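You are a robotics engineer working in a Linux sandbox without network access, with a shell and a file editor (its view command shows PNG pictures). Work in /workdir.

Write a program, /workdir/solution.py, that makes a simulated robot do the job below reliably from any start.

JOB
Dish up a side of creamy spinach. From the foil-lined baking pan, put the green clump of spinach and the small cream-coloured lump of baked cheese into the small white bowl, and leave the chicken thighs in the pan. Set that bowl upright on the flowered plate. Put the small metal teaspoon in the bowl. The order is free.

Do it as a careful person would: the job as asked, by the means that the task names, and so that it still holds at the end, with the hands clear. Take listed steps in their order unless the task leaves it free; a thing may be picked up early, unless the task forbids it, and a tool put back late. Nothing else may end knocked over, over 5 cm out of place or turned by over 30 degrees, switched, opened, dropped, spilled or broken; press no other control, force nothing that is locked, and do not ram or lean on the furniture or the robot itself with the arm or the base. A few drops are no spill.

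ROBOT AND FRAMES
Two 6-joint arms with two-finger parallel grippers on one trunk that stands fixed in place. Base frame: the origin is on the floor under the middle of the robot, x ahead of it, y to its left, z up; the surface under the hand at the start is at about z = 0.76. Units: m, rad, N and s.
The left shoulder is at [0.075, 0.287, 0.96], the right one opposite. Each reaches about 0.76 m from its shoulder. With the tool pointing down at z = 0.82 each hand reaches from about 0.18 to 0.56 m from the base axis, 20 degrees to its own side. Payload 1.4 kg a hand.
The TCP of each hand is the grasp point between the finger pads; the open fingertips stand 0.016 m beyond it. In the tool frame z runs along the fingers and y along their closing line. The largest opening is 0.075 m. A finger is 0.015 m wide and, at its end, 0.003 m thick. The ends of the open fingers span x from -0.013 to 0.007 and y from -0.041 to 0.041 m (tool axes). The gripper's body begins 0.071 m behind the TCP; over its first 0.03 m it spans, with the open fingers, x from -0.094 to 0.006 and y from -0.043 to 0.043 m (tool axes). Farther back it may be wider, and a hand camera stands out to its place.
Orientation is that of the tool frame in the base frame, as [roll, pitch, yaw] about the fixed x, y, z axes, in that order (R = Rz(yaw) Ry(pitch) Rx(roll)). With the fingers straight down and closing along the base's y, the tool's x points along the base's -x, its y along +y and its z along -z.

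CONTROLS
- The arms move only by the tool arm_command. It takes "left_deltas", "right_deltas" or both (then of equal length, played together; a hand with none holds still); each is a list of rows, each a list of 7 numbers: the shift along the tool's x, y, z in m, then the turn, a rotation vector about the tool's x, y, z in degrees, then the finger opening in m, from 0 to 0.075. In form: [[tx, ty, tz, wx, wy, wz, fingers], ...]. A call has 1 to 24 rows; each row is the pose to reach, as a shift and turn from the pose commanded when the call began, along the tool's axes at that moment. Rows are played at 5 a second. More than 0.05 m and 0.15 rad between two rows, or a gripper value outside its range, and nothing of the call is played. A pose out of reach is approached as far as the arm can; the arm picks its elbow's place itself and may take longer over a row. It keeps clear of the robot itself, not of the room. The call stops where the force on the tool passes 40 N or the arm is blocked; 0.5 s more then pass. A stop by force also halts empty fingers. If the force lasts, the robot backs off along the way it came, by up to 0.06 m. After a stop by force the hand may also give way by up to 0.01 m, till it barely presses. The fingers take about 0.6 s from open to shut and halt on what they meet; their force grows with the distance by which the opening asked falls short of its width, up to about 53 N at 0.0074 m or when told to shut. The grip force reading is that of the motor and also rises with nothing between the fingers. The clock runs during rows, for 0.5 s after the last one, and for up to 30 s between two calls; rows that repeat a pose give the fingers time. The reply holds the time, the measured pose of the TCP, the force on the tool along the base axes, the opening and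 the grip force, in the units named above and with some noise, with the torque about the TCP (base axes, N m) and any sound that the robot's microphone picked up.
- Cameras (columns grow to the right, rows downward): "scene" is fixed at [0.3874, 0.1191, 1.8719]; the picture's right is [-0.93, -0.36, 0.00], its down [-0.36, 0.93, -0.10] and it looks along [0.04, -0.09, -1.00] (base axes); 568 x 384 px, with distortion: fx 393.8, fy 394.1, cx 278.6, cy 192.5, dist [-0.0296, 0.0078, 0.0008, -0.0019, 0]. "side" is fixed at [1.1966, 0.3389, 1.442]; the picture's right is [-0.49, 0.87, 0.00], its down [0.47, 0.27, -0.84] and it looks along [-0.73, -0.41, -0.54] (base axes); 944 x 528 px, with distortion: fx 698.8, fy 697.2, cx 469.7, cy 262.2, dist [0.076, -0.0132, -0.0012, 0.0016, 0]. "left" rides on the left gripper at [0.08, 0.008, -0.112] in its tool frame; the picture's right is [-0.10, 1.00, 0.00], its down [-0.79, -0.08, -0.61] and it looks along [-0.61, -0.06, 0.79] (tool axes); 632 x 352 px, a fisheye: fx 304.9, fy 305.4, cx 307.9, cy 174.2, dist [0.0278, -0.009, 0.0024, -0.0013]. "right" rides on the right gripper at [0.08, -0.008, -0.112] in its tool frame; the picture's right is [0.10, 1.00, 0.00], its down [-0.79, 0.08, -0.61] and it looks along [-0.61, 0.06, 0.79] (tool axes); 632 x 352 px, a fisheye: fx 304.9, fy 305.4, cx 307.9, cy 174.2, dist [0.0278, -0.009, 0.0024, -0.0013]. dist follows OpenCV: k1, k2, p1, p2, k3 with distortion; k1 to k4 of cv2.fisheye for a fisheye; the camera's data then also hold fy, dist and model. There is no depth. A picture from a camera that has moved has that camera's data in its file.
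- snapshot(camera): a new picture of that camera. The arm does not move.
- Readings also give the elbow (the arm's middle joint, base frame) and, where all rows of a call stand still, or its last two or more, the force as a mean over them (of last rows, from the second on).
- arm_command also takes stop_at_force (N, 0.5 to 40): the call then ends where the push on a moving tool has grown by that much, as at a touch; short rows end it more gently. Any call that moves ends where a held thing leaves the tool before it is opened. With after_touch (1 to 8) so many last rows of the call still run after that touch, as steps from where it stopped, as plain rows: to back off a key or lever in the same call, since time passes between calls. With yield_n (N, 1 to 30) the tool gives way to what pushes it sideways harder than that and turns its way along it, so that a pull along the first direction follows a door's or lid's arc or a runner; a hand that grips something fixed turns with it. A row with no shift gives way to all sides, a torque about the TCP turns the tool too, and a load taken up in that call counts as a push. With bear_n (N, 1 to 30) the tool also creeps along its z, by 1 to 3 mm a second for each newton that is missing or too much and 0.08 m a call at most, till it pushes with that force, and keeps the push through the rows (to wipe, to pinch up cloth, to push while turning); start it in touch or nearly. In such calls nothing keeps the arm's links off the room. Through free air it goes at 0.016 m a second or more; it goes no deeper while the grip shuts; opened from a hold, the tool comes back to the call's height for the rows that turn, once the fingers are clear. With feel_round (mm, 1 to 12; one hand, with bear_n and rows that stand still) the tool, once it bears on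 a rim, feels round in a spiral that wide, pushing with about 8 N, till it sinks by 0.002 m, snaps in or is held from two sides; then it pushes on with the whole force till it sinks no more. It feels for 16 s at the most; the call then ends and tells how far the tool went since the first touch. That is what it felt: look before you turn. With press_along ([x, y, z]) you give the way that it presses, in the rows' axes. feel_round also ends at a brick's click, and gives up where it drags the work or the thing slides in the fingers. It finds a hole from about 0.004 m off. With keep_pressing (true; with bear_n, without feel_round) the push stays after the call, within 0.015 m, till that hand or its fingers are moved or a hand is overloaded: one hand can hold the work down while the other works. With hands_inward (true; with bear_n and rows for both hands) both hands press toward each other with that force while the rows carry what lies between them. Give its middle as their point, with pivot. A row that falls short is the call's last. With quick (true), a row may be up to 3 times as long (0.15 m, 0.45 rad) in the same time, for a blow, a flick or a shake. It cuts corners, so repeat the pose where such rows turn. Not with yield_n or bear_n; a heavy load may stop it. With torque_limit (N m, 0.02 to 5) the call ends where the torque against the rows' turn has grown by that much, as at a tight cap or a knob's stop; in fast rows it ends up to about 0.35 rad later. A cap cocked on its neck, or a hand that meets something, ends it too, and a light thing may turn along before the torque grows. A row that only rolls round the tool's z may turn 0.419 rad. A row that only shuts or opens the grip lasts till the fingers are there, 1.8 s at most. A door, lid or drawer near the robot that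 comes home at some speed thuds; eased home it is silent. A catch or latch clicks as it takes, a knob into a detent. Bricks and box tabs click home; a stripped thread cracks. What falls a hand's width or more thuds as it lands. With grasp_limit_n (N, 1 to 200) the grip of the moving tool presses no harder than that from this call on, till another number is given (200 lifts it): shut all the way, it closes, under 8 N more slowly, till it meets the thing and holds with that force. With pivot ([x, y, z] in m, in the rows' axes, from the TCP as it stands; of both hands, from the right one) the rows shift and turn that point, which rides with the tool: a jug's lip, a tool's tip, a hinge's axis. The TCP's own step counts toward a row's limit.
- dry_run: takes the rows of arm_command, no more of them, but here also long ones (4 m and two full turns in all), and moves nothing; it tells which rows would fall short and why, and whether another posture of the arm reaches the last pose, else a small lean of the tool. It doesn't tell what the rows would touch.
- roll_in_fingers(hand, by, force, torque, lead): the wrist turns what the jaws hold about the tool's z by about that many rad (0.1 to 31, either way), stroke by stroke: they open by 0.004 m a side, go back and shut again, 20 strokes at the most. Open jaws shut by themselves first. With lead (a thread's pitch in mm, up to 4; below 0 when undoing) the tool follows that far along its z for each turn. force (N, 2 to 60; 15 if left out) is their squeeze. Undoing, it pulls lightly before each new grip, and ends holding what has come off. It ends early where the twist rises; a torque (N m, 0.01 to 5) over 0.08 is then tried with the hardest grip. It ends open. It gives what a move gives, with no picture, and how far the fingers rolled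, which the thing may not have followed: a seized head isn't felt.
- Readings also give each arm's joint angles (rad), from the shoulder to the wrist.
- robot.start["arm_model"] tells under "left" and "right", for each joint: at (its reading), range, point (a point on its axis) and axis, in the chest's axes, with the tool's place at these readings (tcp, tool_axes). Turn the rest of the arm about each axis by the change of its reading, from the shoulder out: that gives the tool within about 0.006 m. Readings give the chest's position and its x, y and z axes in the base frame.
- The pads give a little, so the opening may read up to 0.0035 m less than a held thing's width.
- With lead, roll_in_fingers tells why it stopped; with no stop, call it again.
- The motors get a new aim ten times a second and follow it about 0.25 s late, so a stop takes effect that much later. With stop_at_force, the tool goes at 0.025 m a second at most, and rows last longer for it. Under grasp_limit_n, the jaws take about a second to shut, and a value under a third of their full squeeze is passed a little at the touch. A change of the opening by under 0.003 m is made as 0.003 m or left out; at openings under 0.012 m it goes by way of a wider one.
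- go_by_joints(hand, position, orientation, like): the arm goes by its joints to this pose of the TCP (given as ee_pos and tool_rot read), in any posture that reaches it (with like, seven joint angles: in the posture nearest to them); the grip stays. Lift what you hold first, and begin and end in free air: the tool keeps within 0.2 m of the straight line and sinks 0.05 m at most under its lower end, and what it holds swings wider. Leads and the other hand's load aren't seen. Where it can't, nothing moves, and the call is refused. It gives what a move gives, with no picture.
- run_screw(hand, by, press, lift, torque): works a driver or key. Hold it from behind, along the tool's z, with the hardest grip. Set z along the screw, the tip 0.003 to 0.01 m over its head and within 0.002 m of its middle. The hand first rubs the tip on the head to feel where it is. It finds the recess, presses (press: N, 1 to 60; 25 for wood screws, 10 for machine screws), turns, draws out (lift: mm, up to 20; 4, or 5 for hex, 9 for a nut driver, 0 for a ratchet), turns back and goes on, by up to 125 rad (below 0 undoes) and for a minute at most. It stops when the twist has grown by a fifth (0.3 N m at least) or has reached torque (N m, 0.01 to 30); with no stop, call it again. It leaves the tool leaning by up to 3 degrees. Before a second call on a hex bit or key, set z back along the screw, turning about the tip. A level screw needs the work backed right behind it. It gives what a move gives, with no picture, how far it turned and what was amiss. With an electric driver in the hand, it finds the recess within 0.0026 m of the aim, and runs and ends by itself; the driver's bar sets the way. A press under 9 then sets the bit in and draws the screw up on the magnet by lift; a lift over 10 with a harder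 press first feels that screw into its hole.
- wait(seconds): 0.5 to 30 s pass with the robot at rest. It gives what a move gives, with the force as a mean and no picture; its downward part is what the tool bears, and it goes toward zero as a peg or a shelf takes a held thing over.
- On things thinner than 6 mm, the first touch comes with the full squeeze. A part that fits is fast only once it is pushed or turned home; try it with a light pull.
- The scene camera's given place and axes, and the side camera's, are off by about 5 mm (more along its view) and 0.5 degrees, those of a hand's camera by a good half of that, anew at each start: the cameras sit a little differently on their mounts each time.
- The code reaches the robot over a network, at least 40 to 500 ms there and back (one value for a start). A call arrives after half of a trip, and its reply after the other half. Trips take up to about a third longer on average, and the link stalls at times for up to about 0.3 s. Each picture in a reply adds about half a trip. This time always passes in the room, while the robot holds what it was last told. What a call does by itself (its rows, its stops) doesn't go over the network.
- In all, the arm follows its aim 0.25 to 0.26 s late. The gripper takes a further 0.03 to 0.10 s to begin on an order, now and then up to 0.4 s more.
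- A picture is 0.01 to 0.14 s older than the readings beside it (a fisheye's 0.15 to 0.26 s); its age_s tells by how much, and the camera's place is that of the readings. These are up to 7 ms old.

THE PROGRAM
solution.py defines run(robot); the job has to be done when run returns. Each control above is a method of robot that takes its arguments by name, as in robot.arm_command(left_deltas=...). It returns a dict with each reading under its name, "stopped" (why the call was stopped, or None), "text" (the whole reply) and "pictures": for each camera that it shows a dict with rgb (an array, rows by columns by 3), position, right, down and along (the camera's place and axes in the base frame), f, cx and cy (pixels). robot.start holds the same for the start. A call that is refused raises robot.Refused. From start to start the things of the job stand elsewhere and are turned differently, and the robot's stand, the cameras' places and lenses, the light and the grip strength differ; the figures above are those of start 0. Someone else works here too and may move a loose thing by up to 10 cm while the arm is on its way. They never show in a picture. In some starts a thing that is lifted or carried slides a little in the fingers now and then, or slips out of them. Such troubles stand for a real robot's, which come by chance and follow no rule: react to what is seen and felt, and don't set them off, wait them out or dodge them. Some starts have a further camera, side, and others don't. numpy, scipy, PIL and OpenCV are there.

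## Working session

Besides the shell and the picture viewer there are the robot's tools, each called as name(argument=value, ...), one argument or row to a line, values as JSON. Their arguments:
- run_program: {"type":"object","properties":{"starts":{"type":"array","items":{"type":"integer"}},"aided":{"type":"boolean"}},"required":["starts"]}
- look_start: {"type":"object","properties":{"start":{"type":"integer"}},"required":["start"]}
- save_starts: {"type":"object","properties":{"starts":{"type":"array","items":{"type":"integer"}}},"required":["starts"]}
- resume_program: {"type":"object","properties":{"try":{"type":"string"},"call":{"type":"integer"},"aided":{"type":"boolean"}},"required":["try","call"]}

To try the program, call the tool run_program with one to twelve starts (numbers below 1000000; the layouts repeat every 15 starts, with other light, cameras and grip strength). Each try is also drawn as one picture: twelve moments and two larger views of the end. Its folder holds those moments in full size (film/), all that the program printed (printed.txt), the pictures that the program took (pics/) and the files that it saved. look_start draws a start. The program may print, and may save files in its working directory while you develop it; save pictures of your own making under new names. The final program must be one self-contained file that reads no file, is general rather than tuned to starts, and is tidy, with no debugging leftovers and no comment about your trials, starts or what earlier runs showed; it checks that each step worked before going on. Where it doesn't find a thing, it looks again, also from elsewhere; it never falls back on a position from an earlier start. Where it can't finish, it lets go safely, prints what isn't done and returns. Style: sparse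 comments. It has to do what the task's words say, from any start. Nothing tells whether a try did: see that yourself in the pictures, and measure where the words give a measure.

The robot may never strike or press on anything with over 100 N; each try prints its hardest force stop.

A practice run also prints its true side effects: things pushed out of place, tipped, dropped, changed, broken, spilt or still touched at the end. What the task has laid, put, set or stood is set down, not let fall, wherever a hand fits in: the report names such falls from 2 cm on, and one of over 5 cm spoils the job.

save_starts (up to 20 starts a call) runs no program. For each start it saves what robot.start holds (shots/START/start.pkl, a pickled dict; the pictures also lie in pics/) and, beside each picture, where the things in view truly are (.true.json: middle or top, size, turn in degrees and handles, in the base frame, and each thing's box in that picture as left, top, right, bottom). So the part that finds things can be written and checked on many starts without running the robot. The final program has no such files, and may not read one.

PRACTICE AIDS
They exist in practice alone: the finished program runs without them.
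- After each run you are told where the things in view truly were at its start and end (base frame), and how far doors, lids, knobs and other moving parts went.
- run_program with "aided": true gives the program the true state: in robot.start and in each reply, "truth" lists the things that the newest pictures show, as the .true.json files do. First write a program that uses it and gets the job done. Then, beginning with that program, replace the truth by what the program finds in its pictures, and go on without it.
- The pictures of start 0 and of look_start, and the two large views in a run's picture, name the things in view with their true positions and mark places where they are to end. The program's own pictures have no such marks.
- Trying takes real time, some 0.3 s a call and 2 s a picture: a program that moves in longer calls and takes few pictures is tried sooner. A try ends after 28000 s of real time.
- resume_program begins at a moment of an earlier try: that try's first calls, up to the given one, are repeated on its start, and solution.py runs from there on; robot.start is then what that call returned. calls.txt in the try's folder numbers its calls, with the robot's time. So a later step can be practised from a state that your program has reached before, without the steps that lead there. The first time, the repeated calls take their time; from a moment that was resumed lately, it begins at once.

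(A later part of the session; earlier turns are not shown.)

View /workdir/tmp/v.png

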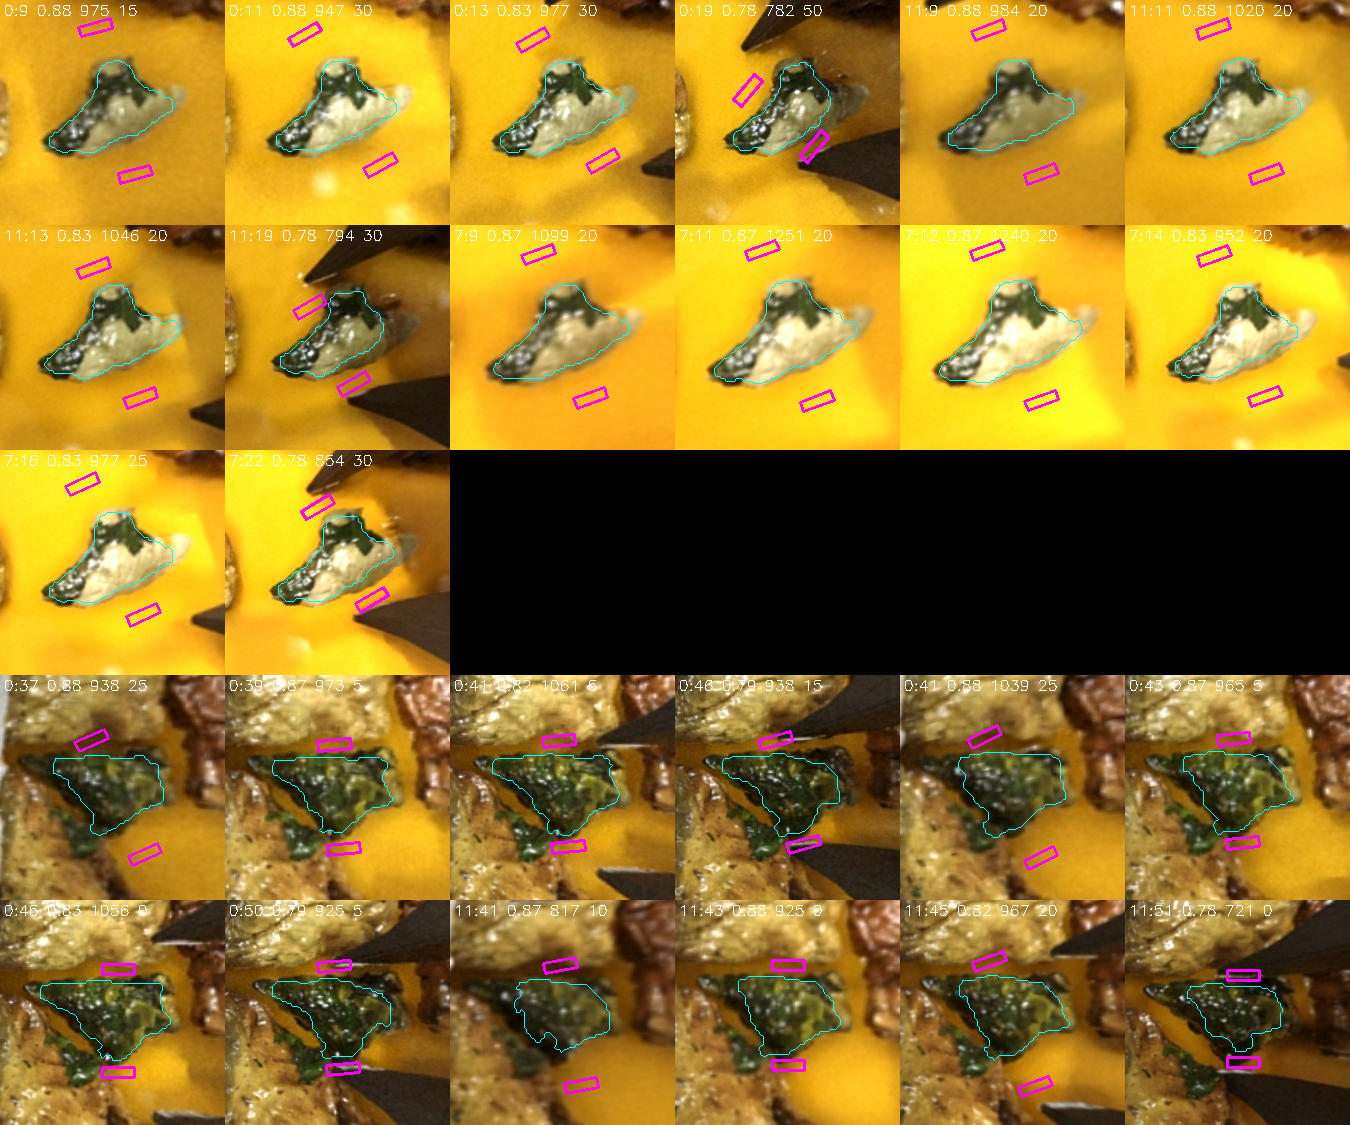

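```bash
cd /workdir; cat dev/10_core.py
```

```text
"""Dish up the spinach: food and teaspoon into the small bowl, the bowl onto the flowered plate."""
from types import SimpleNamespace

import cv2
import numpy as np
from scipy import ndimage
from scipy.spatial.transform import Rotation

TABLE = 0.76
TIP = 0.016
BOWL_R, BOWL_H, BOWL_FLOOR = 0.0755, 0.068, 0.011
PLATE_R, PLATE_H, PLATE_FLOOR = 0.134, 0.022, 0.009
MILL_R, MILL_H = 0.028, 0.18
WORK_MIDDLE, WORK_HALF = np.array([0.56, 0.0]), np.array([0.36, 0.46])
UP = np.array([0.0, 0.0, 1.0])
JOINTS = [0, 1, 3, 4, 5, 6]
HIGH = np.array([-0.65, 0.1, 1.55, 1.35, 1.57, 0.0])
STIFFNESS = np.array([80.0, 80.0, 80.0, 10.0, 10.0, 10.0])
# How far each joint trails its command through friction (rad).
DRAG = np.array([3.5, 12.5, 9.0, 5.5, 5.0, 5.0]) * 1e-3

norm, rad = np.linalg.norm, np.radians


class Setback(Exception):
    """A step did not work; look again and retry."""


def unit(angle):
    return np.array([np.cos(angle), np.sin(angle)])


def bearing(v):
    return np.arctan2(v[1], v[0])


def wrap(angle):
    return (angle + np.pi) % (2 * np.pi) - np.pi


def at(xy, z):
    return np.array([xy[0], xy[1], z], float)


def turn(rotvec):
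    return Rotation.from_rotvec(rotvec).as_matrix()


def rotvec(R):
    return Rotation.from_matrix(R).as_rotvec()


def swung(tilt, toward):
    """The turn that swings what points down toward a bearing."""
    return turn(at(unit(toward - np.pi / 2), 0) * tilt)


def tool_axes(heading):
    """Fingers down, with the tool's x along a bearing."""
    x = at(unit(heading), 0)
    return np.c_[x, np.cross(-UP, x), -UP]


def tcp_for(point, R, z):
    """Where the TCP is when the fingertips, on their way through a point, are at height z."""
    return point + R[:, 2] * ((z - point[2]) / R[2, 2] - TIP)


class Arm:
    def __init__(self, robot, name):
        self.robot, self.name, self.reply = robot, name, robot.start
        model = robot.start["arm_model"][name]
        chest = np.array(robot.start["chest position"])
        self.q0 = np.array(model["at"])[JOINTS]
        self.range = np.array(model["range"])[JOINTS]
        self.points = np.array(model["point"])[JOINTS] + chest
        self.axes = np.array(model["axis"])[JOINTS]
        self.axes /= norm(self.axes, axis=1)[:, None]
        self.tcp0 = np.array(model["tcp"]) + chest
        self.R0 = turn(rotvec(np.array(model["tool_axes"]).T))
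        self.base = self.points[0, :2]
        self.side = np.sign(self.base[1])
        self.grip = 0.075
        self.mount = np.zeros(3)
        self.load, self.load_at = 0.0, np.zeros(3)
        self.command = self.commanded = None

    @property
    def q(self):
        return np.array(self.reply[self.name + "_joint angles"])[JOINTS]

    @property
    def pos(self):
        return np.array(self.reply[self.name + "_ee_pos"])

    @property
    def rot(self):
        return Rotation.from_euler("xyz", self.reply[self.name + "_tool_rot"]).as_matrix()

    @property
    def tips(self):
        return self.pos + TIP * self.rot[:, 2]

    @property
    def width(self):
        return self.reply[self.name + "_grip_width"]

    @property
    def holds(self):
        return self.grip == 0 and self.width > 0.002

    def outward(self, p):
        return bearing((np.asarray(p)[..., :2] - self.base).T)

    def chain(self, q):
        R, t = np.broadcast_to(np.eye(3), q.shape[:-1] + (3, 3)), np.zeros(q.shape[:-1] + (3,))
        points, axes = [], []
        for joint, (point, axis) in enumerate(zip(self.points, self.axes)):
            step = turn(axis * (q - self.q0)[..., joint, None])
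            points.append(R @ point + t)
            axes.append(R @ axis)
            t = t + (R @ (point - step @ point)[..., None])[..., 0]
            R = R @ step
        return R @ self.tcp0 + t, R @ self.R0, np.stack(points, -2), np.stack(axes, -2)

    def fk(self, q):
        return self.chain(np.asarray(q))[:2]

    def ik(self, p, R, q=None):
        """Joint angles for poses, clear of the joint ends and a stretched elbow, and which poses they reach."""
        p, R = np.reshape(p, (-1, 3)), np.reshape(R, (-1, 3, 3))
        low, high = self.range[:, 0] + 0.05, self.range[:, 1] - 0.05
        # Near a stretched elbow the force reading runs wild and stops the arm.
        low[2] = 0.7
        if q is not None:
            low, high = low - [0.03, 0.03, 0.13, 0.03, 0.03, 0.03], high + 0.03
        else:
            out = self.outward(p)
            q = np.tile([0.0, 0.7, 1.3, 1.0, 1.57, 0.0], (len(p), 1))
            q[:, 0], q[:, 5] = -self.side * out, self.side * wrap(bearing(R[:, :, 0].T) - out - np.pi)
        q = np.clip(np.broadcast_to(q, (len(p), 6)), low, high)
        for _ in range(25):
            tcp, now, points, axes = self.chain(q)
            error = np.c_[p - tcp, 0.2 * rotvec(R @ now.transpose(0, 2, 1))]
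            reached = norm(error, axis=1) < 2e-4
            if reached.all():
                break
            J = np.concatenate([np.cross(axes, tcp[:, None] - points), 0.2 * axes], axis=2)
            step = (J @ np.linalg.solve(J.transpose(0, 2, 1) @ J + 2e-5 * np.eye(6), error[..., None]))[..., 0]
            q = np.clip(q + step / np.maximum(1, 2 * np.abs(step).max(axis=1, keepdims=True)), low, high)
        return q, reached

    def lean(self, point, R, heights):
        """The tool's axes, tilted outward just enough for the fingertips to reach these heights by a point."""
        tilted = [swung(tilt, self.outward(point)) @ R for tilt in rad(np.arange(0, 46, 1.5))]
        reached = [self.ik([tcp_for(point, T, z) for T in tilted], tilted)[1] for z in heights]
        reached = np.all(reached, axis=0)
        return tilted[reached.argmax()] if reached.any() else None

    def sag(self, q):
        """How far the joints give for each newton of load."""
        tcp, R, points, axes = self.chain(np.asarray(q))
        return np.cross(axes, (tcp + R @ self.load_at)[..., None, :] - points)[..., 2] / STIFFNESS

    def anchor(self):
        """Make the commanded pose a known one: where the hand is now."""
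        self.command, self.commanded = self.q, (self.pos, self.rot)
        try:
            self.reply = self.robot.go_by_joints(
                hand=self.name, position=self.pos.tolist(), orientation=self.reply[self.name + "_tool_rot"],
                like=self.reply[self.name + "_joint angles"])
        except self.robot.Refused:
            pass

    def play(self, commands, **options):
        if self.command is None:
            self.anchor()
        for first in range(0, len(commands), 24):
            part = np.array(commands[first:first + 24])
            (p0, R0), (p, R) = self.commanded, self.fk(part)
            rows = np.c_[(p - p0) @ R0, np.degrees(rotvec(R0.T @ R)), np.full(len(part), self.grip)]
            self.reply = self.robot.arm_command(**{self.name + "_deltas": rows.tolist()}, **options)
            self.command, self.commanded = part[-1], (p[-1], R[-1])
            if self.reply["stopped"] or "out of reach" in self.reply["text"]:
                self.command = None
                raise Setback(f"the {self.name} arm was stopped: {self.reply['stopped'] or 'out of reach'}")

    def follow(self, path, load=None):
        """Lead each joint by its friction and its load along the path, and ease off at the end."""
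        path = np.array([*path, path[-1], path[-1]])
        lead = DRAG * np.clip(np.diff([self.q, *path], axis=0) / 0.001, -1, 1)
        lead[-2] = lead[-3]
        loads = np.linspace(self.load, self.load if load is None else load, len(path))
        self.load = loads[-1]
        self.play(path + lead + loads[:, None] * self.sag(path))

    def line(self, p, R, speed=0.08, strict=True):
        p0, R0 = self.pos, self.rot
        spin = rotvec(R @ R0.T)
        n = int(np.ceil(max(norm(p - p0) / (0.2 * speed), norm(spin) / 0.07, 1)))
        shares = np.arange(1, n + 1)[:, None] / n
        path, reached = self.ik(p0 + shares * (p - p0), turn(shares * spin) @ R0, self.q)
        if strict and not reached.all():
            raise Setback("the way is out of reach")
        self.follow(path)

    def arc(self, start, goal, speed):
        """A way by the joints that eases in and out and does not dip."""
        p, R = self.fk(np.linspace(start, goal, 9))
        length = norm(np.diff(p, axis=0), axis=1).sum()
        angle = norm(rotvec(R[1:] @ R[:-1].transpose(0, 2, 1)), axis=1).sum()
        n = int(np.ceil(1.6 * max(length / (0.2 * speed), angle / 0.105, 1)))
        shares = 0.5 - 0.5 * np.cos(np.pi * np.arange(1, n + 1) / n)
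        path, ends = start + shares[:, None] * (goal - start), p[[0, -1], 2]
        p, R = self.fk(path)
        p[:, 2] = np.maximum(p[:, 2], np.interp(shares, [0, 1], ends))
        raised, reached = self.ik(p, R, path)
        return raised if reached.all() else path

    def fingers(self, opening, force=None):
        self.grip = float(np.clip(opening, 0, 0.075))
        if self.command is None:
            self.anchor()
        options = {} if force is None else {"grasp_limit_n": force}
        for _ in range(5):
            before = self.width
            self.play([self.command] * 3, **options)
            if abs(self.width - self.grip) < 0.002 or abs(self.width - before) < 0.001:
                break
```

```bash
cd /workdir; cat dev/20_vision.py dev/25_food.py
```

```text
def blur(image, sigma):
    return cv2.GaussianBlur(image.astype(np.float32), (0, 0), sigma)


def ramp(value, low, high):
    return np.clip((value - low) / (high - low), 0, 1)


def disc(radius):
    size = 2 * int(round(radius)) + 1
    return cv2.getStructuringElement(cv2.MORPH_ELLIPSE, (size, size))


def spread(mask, radius):
    """Grow a mask by so many pixels, or shrink it by a negative number."""
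    if radius < 0:
        return ndimage.distance_transform_edt(mask) > -radius
    return ndimage.distance_transform_edt(~mask) <= radius if mask.any() else mask


def correlate(image, kernel):
    return cv2.filter2D(image.astype(np.float32), -1, kernel.astype(np.float32), borderType=cv2.BORDER_CONSTANT)


def peak(score):
    return np.array(np.unravel_index(np.argmax(score), score.shape))


def finger_edges(side, opening):
    """The outer and the inner outline of a finger as its camera sees them, in tool axes."""
    z = np.array([14, 9, 4, -2, -10, -20, -30, -40, -64])
    thick = np.array([2.8, 4.3, 5.2, 6.6, 8.1, 12.2, 16.2, 20.3, 27])
    outer = np.c_[np.full(9, 6), side * thick, z]
    inner = np.array([[4, 0, 14.5], [-3, 0, 14.5], [-7.5, 0, 11], [-13, 0, 4], [-18.5, 0, -2], [-23.5, 0, -10.5],
                      [-50, 0, -42], [-90, 0, -66], [6, 0, -66]])
    return [edge * 1e-3 + [0, side * opening / 2, 0] for edge in (outer, inner)]


class View:
    """A picture with its camera."""

    def __init__(self, picture, arm=None):
        self.rgb, self.arm = picture["rgb"], arm
        self.pos = np.array(picture["position"], float)
        self.R = turn(rotvec(np.c_[picture["right"], picture["down"], picture["along"]]))
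        self.f = np.array([picture["f"], picture.get("fy", picture["f"])])
        self.centre = np.array([picture["cx"], picture["cy"]])
        self.dist = np.r_[picture.get("dist", []), np.zeros(5)]
        self.fisheye = picture.get("model") == "fisheye"
        self.clear = np.ones(self.rgb.shape[:2], np.uint8)
        if arm is not None:
            self.tcp, self.tool, self.opening = arm.pos, arm.rot, arm.width
            self.pos = self.pos + self.tool @ arm.mount
            self.hide_hand()

    def project(self, points):
        v = (np.asarray(points, float) - self.pos) @ self.R
        k = self.dist
        if self.fisheye:
            r = np.hypot(v[..., 0], v[..., 1]) + 1e-9
            t = np.arctan2(r, v[..., 2])
            t = np.minimum(t, 1.6)
            bent = t * (1 + t**2 * (k[0] + t**2 * (k[1] + t**2 * (k[2] + t**2 * k[3]))))
            return v[..., :2] * (bent / r)[..., None] * self.f + self.centre
        x, y = np.moveaxis(np.clip(v[..., :2] / np.maximum(v[..., 2:], 1e-3), -1.3, 1.3), -1, 0)
        r2 = x * x + y * y
        g = 1 + r2 * (k[0] + r2 * (k[1] + r2 * k[4]))
        bent = [x * g + 2 * k[2] * x * y + k[3] * (r2 + 2 * x * x), y * g + k[2] * (r2 + 2 * y * y) + 2 * k[3] * x * y]
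        return np.stack(bent, -1) * self.f + self.centre

    def hide_hand(self):
        body = np.array([[x, y, z] for x in (-0.094, 0.008) for y in np.linspace(-0.05, 0.05, 7) for z in (-0.066, -0.12)])
        for part in [body] + [np.vstack(finger_edges(side, self.opening)) for side in (-1, 1)]:
            cv2.fillConvexPoly(self.clear, cv2.convexHull(np.int32(self.project(self.tcp + part @ self.tool.T))), 0)
        self.clear = cv2.erode(self.clear, disc(5))

    def mount_error(self):
        """Where the hand camera sits against its given place, from the outlines of the fingers."""
        light = np.log(blur(self.rgb.max(axis=2), 0.8) + 12)
        spots, normals = [], []
        for side in (-1, 1):
            outer, inner = finger_edges(side, self.opening)
            for edge, sign in ((outer[:8], side), (inner[2:6], -side), (np.array([inner[0], outer[0]]), side)):
                for a, b in zip(edge, edge[1:]):
                    ends = self.project(self.tcp + np.array([a, b]) @ self.tool.T)
                    way = (ends[1] - ends[0]) / norm(ends[1] - ends[0])
                    for share in (0.125, 0.375, 0.625, 0.875):
                        spots.append(self.tcp + self.tool @ (a + share * (b - a)))
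                        normals.append(sign * np.array([way[1], -way[0]]))
        spots, normals, best = np.array(spots), 1.5 * np.array(normals), np.zeros(3)
        for step, n in ((0.001, 9), (0.0003, 4)):
            shifts = best + step * np.mgrid[-n:n + 1, -n:n + 1, -n:n + 1].reshape(3, -1).T
            uv = self.project(spots - (shifts @ self.tool.T)[:, None])
            outside, inside = (ndimage.map_coordinates(light, (uv + s * normals).T[::-1], order=1).T for s in (1, -1))
            score = np.tanh(1.5 * (outside - inside)).mean(axis=1) - 1500 * (shifts**2).sum(axis=1)
            best = shifts[np.argmax(score)]
        return best, score.max()


class Chart:
    """A view laid onto a level plane; rows run along x and columns along y."""

    def __init__(self, view, centre, half, z, res):
        self.view, self.z, self.res = view, z, res
        half = np.broadcast_to(half, 2)
        self.origin = np.asarray(centre)[:2] - half
        self.xy = self.origin + res * np.moveaxis(np.indices(np.int32(2 * half / res) + 1), 0, -1)
        uv = view.project(np.dstack([self.xy, np.full(self.xy.shape[:2], z)])).astype(np.float32)
        self.rgb = cv2.remap(view.rgb, uv, None, cv2.INTER_LINEAR, borderMode=cv2.BORDER_REPLICATE).astype(np.float32)
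        self.seen = cv2.remap(view.clear, uv, None, cv2.INTER_NEAREST) > 0

    def place(self, pixel):
        return self.origin + self.res * np.asarray(pixel)

    def sample(self, image, xy, outside=0.0):
        pixels = np.moveaxis((np.asarray(xy) - self.origin) / self.res, -1, 0)
        return ndimage.map_coordinates(image.astype(np.float32), pixels, order=1, cval=outside)

    def distance(self, xy):
        return norm(self.xy - np.asarray(xy)[:2], axis=2)

    def tones(self, sigma):
        """Log brightness, green against red, and green against blue."""
        r, g, b = np.moveaxis(np.log(blur(self.rgb, sigma / self.res) + 4), 2, 0)
        return r, g - r, g - b


def rim_slopes(chart):
    """Gradients of brightness and of blueness; white china stands out from the table in one or the other."""
    red, _, blue = np.moveaxis(np.log(blur(chart.rgb, 1.0) + 10), 2, 0)
    return np.array([np.gradient(blue), np.gradient(3 * blur(blue - red, 0.7))]) * spread(chart.seen, -2)


def ring_guesses(chart, radius, count):
    """Likely centres of white discs of this radius: each edge votes for the spot that it faces."""
    slope = rim_slopes(chart).sum(axis=0)
    steep = norm(slope, axis=0) + 1e-9
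    pixels, ways = np.indices(steep.shape), slope / steep
    crest = np.all([steep >= ndimage.map_coordinates(steep, pixels + s * ways, order=1) for s in (-1, 1)], axis=0)
    votes = sum(np.histogram2d(*(pixels + size * radius / chart.res * ways)[:, crest & (steep > 0.03)] + 0.5,
                               [np.arange(n + 1) for n in steep.shape])[0] for size in (0.96, 1, 1.04))
    votes = blur(votes, 1.5) - blur(votes, 6)
    guesses = []
    for _ in range(count):
        guesses.append(chart.place(peak(votes)))
        votes[chart.distance(guesses[-1]) < 0.3 * radius] = -np.inf
    return guesses


def fit_ring(view, centre, radius, z, edge=0.03):
    """The middle of a rim of known radius and the share of it that shows; a hand's camera also tells its height."""
    chart = Chart(view, centre, radius + 0.03, z, 0.001)
    slopes, seen = rim_slopes(chart), spread(chart.seen, -2)
    ways = unit(np.linspace(0, 2 * np.pi, 90, endpoint=False)).T
    best, sizes = np.r_[centre[:2], radius], [1, 1, 0.3 if view.arm is None else 1]
    for step, n in ((0.002, 4), (0.0008, 2), (0.0003, 2)):
        circles = best + step * np.mgrid[-n:n + 1, -n:n + 1, -n:n + 1].reshape(3, -1).T * sizes
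        spots = circles[:, None, :2] + circles[:, None, 2:] * ways
        fall = 0
        for slope in slopes:
            x, y = (chart.sample(image, spots) for image in slope)
            fall = fall + np.maximum(-x * ways[:, 0] - y * ways[:, 1] - 2 * np.abs(x * ways[:, 1] - y * ways[:, 0]), 0)
        count = np.maximum(chart.sample(seen, spots).sum(axis=1), 0.6 * len(ways))
        pick = np.argmax((fall / (fall + 0.05)).sum(axis=1) / count)
        best, share = circles[pick], (fall[pick] > edge).sum() / count[pick]
    if view.arm is None:
        return at(best, z), share
    return view.pos + (at(best, z) - view.pos) * radius / best[2], share


def find_bowl(view, near=WORK_MIDDLE, reach=WORK_HALF, z=TABLE + BOWL_H, edge=0.03):
    chart = Chart(view, near, np.add(reach, BOWL_R + 0.01), z, 0.002)
    light, _, yellow = chart.tones(0.002)
    best, top = None, 0.62
    for guess in ring_guesses(chart, BOWL_R, 3):
        centre, share = fit_ring(view, guess, BOWL_R, z, edge)
        wall = chart.seen & (np.abs(chart.distance(guess) - 0.8 * BOWL_R) < 0.008)
        if share > top and (np.abs(guess - near[:2]) <= reach).all():
            if np.median(light[wall]) > np.percentile(light[chart.seen], 75) - 0.9 and np.median(yellow[wall]) < 0.3:
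                best, top = centre, share
    return best


def find_plate(view, near=WORK_MIDDLE, reach=WORK_HALF):
    """The plate whose border carries a dark pattern."""
    chart = Chart(view, near, np.add(reach, PLATE_R + 0.01), TABLE + PLATE_H, 0.0025)
    marks = cv2.morphologyEx(chart.tones(0.001)[0], cv2.MORPH_BLACKHAT, disc(4)) > 0.1
    best, top = None, 0.45
    for guess in ring_guesses(chart, PLATE_R, 4):
        centre, share = fit_ring(view, guess, PLATE_R, chart.z, 0.025)
        border = chart.seen & (np.abs(chart.distance(guess) - 0.8 * PLATE_R) < 0.014)
        if share > top and marks[border].mean() > 0.12:
            best, top = centre[:2], share
    return best


def spoon_parts():
    """Sample spots on the teaspoon's head and handle, and on the bare table round it, from its head's middle."""
    def patch(along, across):
        return np.array([(a, b) for a in np.arange(*along) for b in across]) * 1e-3

    rim = unit(np.linspace(0, 2 * np.pi, 16, endpoint=False)).T * [0.023, 0.0145]
    metal = [np.vstack([0.3 * rim, 0.6 * rim, 0.85 * rim])]
    metal += [patch((first, first + 28, 3), (-1.5, 0, 1.5)) for first in (-114, -84, -54)]
    bare = [patch((-115, -35, 5), (s * 10, s * 14)) for s in (-1, 1)]
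    bare += [patch((-138, -125, 3), (-5, 0, 5)), 1.55 * rim[rim[:, 0] > -0.015]]
    return metal, bare


def find_spoon(view, near=WORK_MIDDLE, reach=WORK_HALF, avoid=(), pan=None):
    """The teaspoon's middle, the bearing of its head, and how well it shows."""
    chart = Chart(view, near, np.add(reach, 0.09), TABLE + 0.007, 0.00125)
    light, green, _ = chart.tones(0.0008)
    free = np.ones_like(chart.seen) if pan is None else depth_in(pan, chart.xy) < -0.02
    for centre, radius in avoid:
        free &= chart.distance(centre) > radius
    if not (chart.seen & free).any():
        return None
    ground = cv2.morphologyEx(blur(light, 1.6), cv2.MORPH_CLOSE, disc(6))
    wide = cv2.morphologyEx(blur(light, 1.6), cv2.MORPH_CLOSE, np.ones((31, 31), np.uint8))
    rough = np.sqrt(blur((light - blur(light, 2.4)) ** 2, 1.6))
    grey = ramp(np.abs(blur(green, 2) - np.median(green[chart.seen])), 0.16, 0.08)
    thin = ramp(np.abs(light - ground), 0.03, 0.2) * chart.seen * free
    busy = np.maximum(thin, 0.6 * chart.seen * ~free)
    blob = ramp(rough, 0.02, 0.07) * ramp(blur(wide - light, 1.6), 0.08, 0.3) * grey * chart.seen * free
    heads = blur(blob, 6) * (np.abs(chart.xy - near[:2]) < np.add(reach, 0.05)).all(axis=2)
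    tops = np.argwhere((heads == ndimage.maximum_filter(heads, 11)) & (heads > 0.2))
    tops = tops[np.argsort(-heads[tuple(tops.T)])][:60]
    metal, bare = spoon_parts()

    def best(head, step, n, angles):
        spots = head + step * np.mgrid[-n:n + 1, -n:n + 1].reshape(2, -1).T
        c, s = unit(angles)[:, :, None]

        def mean(image, part):
            xy = np.stack([c * part[:, 0] - s * part[:, 1], s * part[:, 0] + c * part[:, 1]], -1) + spots[:, None, None]
            i, j = np.moveaxis(np.clip(np.int32((xy - chart.origin) / chart.res + 0.5), 0, np.array(image.shape) - 1), -1, 0)
            return image[i, j].sum(-1) / np.maximum(chart.seen[i, j].sum(-1), 0.6 * len(part))

        on = [mean(blob, metal[0])] + [mean(thin, part) for part in metal[1:]]
        off = [mean(busy, part) for part in bare]
        score = 0.4 * np.min(on, axis=0) + 0.3 * on[0] + 0.3 * np.mean(on[1:], axis=0)
        score -= 0.7 * np.mean(off, axis=0) + 0.4 * np.max(off[:3], axis=0)
        i, j = peak(score)
        return float(score[i, j]), spots[i], angles[j]

    guesses = [best(chart.place(top), 0.005, 1, rad(first + np.arange(0, 120, 2.0))) for top in tops for first in (0, 120, 240)]
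    fits = [best(head, 0.0015, 5, angle + rad(np.arange(-8, 9, 1.0)))
            for _, head, angle in sorted(guesses, key=lambda fit: -fit[0])[:8]]
    score, head, angle = max(fits, key=lambda fit: fit[0], default=(0, None, None))
    return (head - 0.047 * unit(angle), angle, score) if score > 0.5 else None


def find_pan(view):
    """The corners of the rectangle that holds sauce and chicken."""
    chart = Chart(view, WORK_MIDDLE, WORK_HALF + 0.1, TABLE + 0.012, 0.004)
    _, green, yellow = chart.tones(0.003)
    yellow -= np.median(yellow[chart.seen])
    food = (yellow > 0.35) & (green > np.median(green[chart.seen]) - 0.4) & chart.seen
    labels, count = ndimage.label(spread(spread(food, 3), -3))
    sauce = np.bincount(labels[food & (yellow > 1.2)], minlength=count + 2)[1:]
    if sauce.max() * chart.res**2 < 0.003:
        return None
    return cv2.boxPoints(cv2.minAreaRect(np.float32(chart.xy[labels == sauce.argmax() + 1])))


def depth_in(polygon, xy):
    """How far places lie inside a convex polygon; negative outside."""
    edges = np.roll(polygon, -1, axis=0) - polygon
    normals = edges[:, ::-1] * [1, -1] / norm(edges, axis=1)[:, None]
    normals *= np.sign(((polygon.mean(axis=0) - polygon) * normals).sum(axis=1))[:, None]
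    return (np.asarray(xy)[..., :2] @ normals.T - (polygon * normals).sum(axis=1)).min(axis=-1)


def find_mill(view, pan):
    """The foot of the tall brown thing that the hands must go round."""
    votes = []
    for height in (0.03, 0.07, 0.11, 0.15):
        chart = Chart(view, WORK_MIDDLE, WORK_HALF, TABLE + height, 0.004)
        light, green, yellow = chart.tones(0.003)
        brown = ramp(np.median(green) - green, 0.15, 0.3) * ramp(yellow - np.median(yellow), -0.1, 0.05)
        brown *= ramp(np.percentile(light, 80) - light, 0.1, 0.35) * ramp(yellow - np.median(yellow), 1.1, 0.8)
        votes.append(correlate(brown * chart.seen, disc(5) / disc(5).sum()))
    score = np.mean(votes, axis=0) + np.min(votes, axis=0)
    if pan is not None:
        score[depth_in(pan, chart.xy) > -0.05] = 0
    return chart.place(peak(score)) if score.max() > 0.7 else None


def food_colours(chart):
    """Which parts of a chart are leaf, pale green, cream and open sauce, with its tones against the sauce."""
    light, green, yellow = chart.tones(0.001)
    seen = chart.seen
    pale = seen & (yellow < 0.35) & (light > np.percentile(light[seen], 50))
    yellow -= np.clip(np.median(yellow[pale]), -0.05, 0.15) if pale.any() else 0.08
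    sauce = seen & (yellow > 1.15) & (green < -0.03)
    if sauce.sum() * chart.res**2 > 0.002:
        lit = np.percentile(light[sauce], 80)
        green -= np.median(green[sauce & (light > lit - 0.25)]) + 0.23
    else:
        lit = np.percentile(light[seen], 70)
        green -= np.median(green[pale]) if pale.any() else 0
    light -= lit
    leaf = seen & (light < -0.5) & (green > -0.1) & (yellow > 0.05) & (green + 0.25 * yellow > 0.075)
    pale = seen & (light < 0.1) & (green > -0.07)
    cream = pale & (green + 0.25 * yellow > 0.04) & (yellow > 0.12)
    return SimpleNamespace(light=light, leaf=leaf, pale=pale, cream=cream, sauce=sauce | (light > 0.05))


def find_food(view, kind, near=WORK_MIDDLE, reach=WORK_HALF, z=TABLE + 0.015, avoid=()):
    """The blob that best has the size and colours of the spinach or of the cheese."""
    chart = Chart(view, near, np.add(reach, 0.07), z, 0.001 if np.max(reach) < 0.15 else 0.0015)
    if chart.seen.mean() < 0.05:
        return None
    colours, mm = food_colours(chart), 0.001 / chart.res
    if kind == "spinach":
        masks = [(colours.leaf, 0.4, 4.5), (colours.leaf, 0.65, 4.5), (colours.leaf, 0.4, 8)]
    else:
        masks = [(colours.leaf | colours.pale, 0.5, 4.5), (colours.leaf | colours.cream, 0.4, 4.5)]
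    best, top = None, 0.25
    for rank, (mask, level, neck) in enumerate(masks):
        mask = ndimage.binary_fill_holes(blur(mask, 1.5 * mm) > level)
        labels, _ = ndimage.label(spread(mask, -neck * mm))
        for label, box in enumerate(ndimage.find_objects(labels), 1):
            box = tuple(slice(max(s.start - int(20 * mm), 0), s.stop + int(20 * mm)) for s in box)
            own = spread(labels[box] == label, (neck + 2) * mm) & mask[box]
            area = own.sum() / mm**2
            if not 300 < area < 2000:
                continue
            spots = chart.xy[box][own]
            centre = spots.mean(axis=0)
            if (np.abs(centre - near[:2]) > reach).any() or any(norm(centre - c[:2]) < r for c, r in avoid):
                continue
            leaf, light = colours.leaf[box][own].mean(), colours.light[box][own].mean()
            score = np.exp(-np.log(area / 830) ** 2 / 0.35) * 0.85**rank
            score *= ramp(max(cv2.minAreaRect(np.float32(spots))[1]), 0.085, 0.065)
            score *= ramp(chart.seen[box][spread(own, 3 * mm)].mean(), 0.8, 0.95)
            if kind == "spinach":
                score *= ramp(leaf, 0.65, 0.85) * ramp(light, -2.1, -1.7)
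            else:
                score *= ramp(leaf, 0.03, 0.12) * ramp(leaf, 0.8, 0.65) * ramp(light, -1.4, -1.0)
            if score > top:
                top, best = score, SimpleNamespace(centre=centre, spots=spots, chart=chart, sauce=colours.sauce, score=score)
    return best


def food_grips(piece, pan, headings):
    """Rated ways to pinch a piece across its middle, with the fingers clear of its neighbours."""
    chart = piece.chart
    taken = ~piece.sauce & (depth_in(pan, chart.xy) > -0.005) if pan is not None else np.zeros_like(chart.seen)
    taken = np.where(chart.seen, taken, 0.5)
    gaps = np.arange(0.0025, 0.013, 0.002)
    sole = np.mgrid[-0.002:0.0061:0.002, -0.010:0.0071:0.002].reshape(2, -1).T
    heel = np.mgrid[0.0:0.0061:0.003, -0.028:-0.012:0.004].reshape(2, -1).T
    grips = []
    for heading in headings:
        axes = np.array([unit(heading - np.pi / 2), unit(heading)])
        across, along = axes @ (piece.spots - piece.centre).T
        for shift in np.arange(-0.008, 0.0081, 0.002):
            halves = [across[np.abs(along - shift - s) < 0.0035] for s in (-0.0035, 0.0035)]
            if min(map(len, halves)) < 8:
                continue
            cost, jaws, slopes = (shift / 0.008) ** 2, [], []
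            for side in (-1, 1):
                edges = [np.max(side * half) for half in halves]
                slopes.append((edges[1] - edges[0]) / 0.007)
                places = np.c_[max(edges) + gaps, np.full(len(gaps), shift)][:, None]
                crowd = sum(weight * chart.sample(taken, piece.centre + (places + part) * [side, 1] @ axes).mean(axis=1)
                            for weight, part in ((1, sole), (0.3, heel)))
                costs = crowd * (1 + gaps / 0.004) + 0.4 * (1 - gaps / gaps[-1])
                cost += costs.min()
                jaws.append(side * places[costs.argmin(), 0, 0])
            cost += 1.5 * (slopes[0] + slopes[1]) ** 2 + 0.4 * (slopes[0] - slopes[1]) ** 2 + np.ptp(across) / 0.01
            if jaws[1] - jaws[0] < 0.072:
                point = at(piece.centre + [np.mean(jaws), shift] @ axes, chart.z)
                grips.append(SimpleNamespace(cost=cost, point=point, heading=heading, opening=jaws[1] - jaws[0]))
    return sorted(grips, key=lambda grip: grip.cost)


def food_in_bowl(view, bowl):
    """The places in the bowl that food covers, a square millimetre each."""
    chart = Chart(view, bowl, BOWL_R, bowl[2] - BOWL_H + BOWL_FLOOR + 0.01, 0.001)
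    _, _, yellow = chart.tones(0.0015)
    inside = chart.seen & (chart.distance(bowl) < 0.052)
    if not inside.any():
        return np.empty((0, 2))
    return chart.xy[inside & spread(spread(yellow > np.percentile(yellow[inside], 30) + 0.15, -2), 2)]


def find_handle(view, bowl):
    """The bearing at which the spoon's handle crosses the wall of the bowl."""
    chart = Chart(view, bowl, 0.1, bowl[2] - 0.003, 0.001)
    light = chart.tones(0.0006)[0]
    angles = rad(np.arange(0, 360, 1.0))
    spots = bowl[:2] + unit(angles).T[:, None] * np.arange(0.048, 0.069, 0.002)[:, None]
    wall = chart.sample(light, spots)
    dark = (ndimage.median_filter(wall, (41, 1), mode="wrap") - wall) * (chart.sample(chart.seen, spots) > 0.99)
    score = np.percentile(ndimage.maximum_filter1d(dark, 7, axis=0, mode="wrap"), 30, axis=1)
    return (angles[score.argmax()], score.max()) if score.max() > 0.08 else None
```

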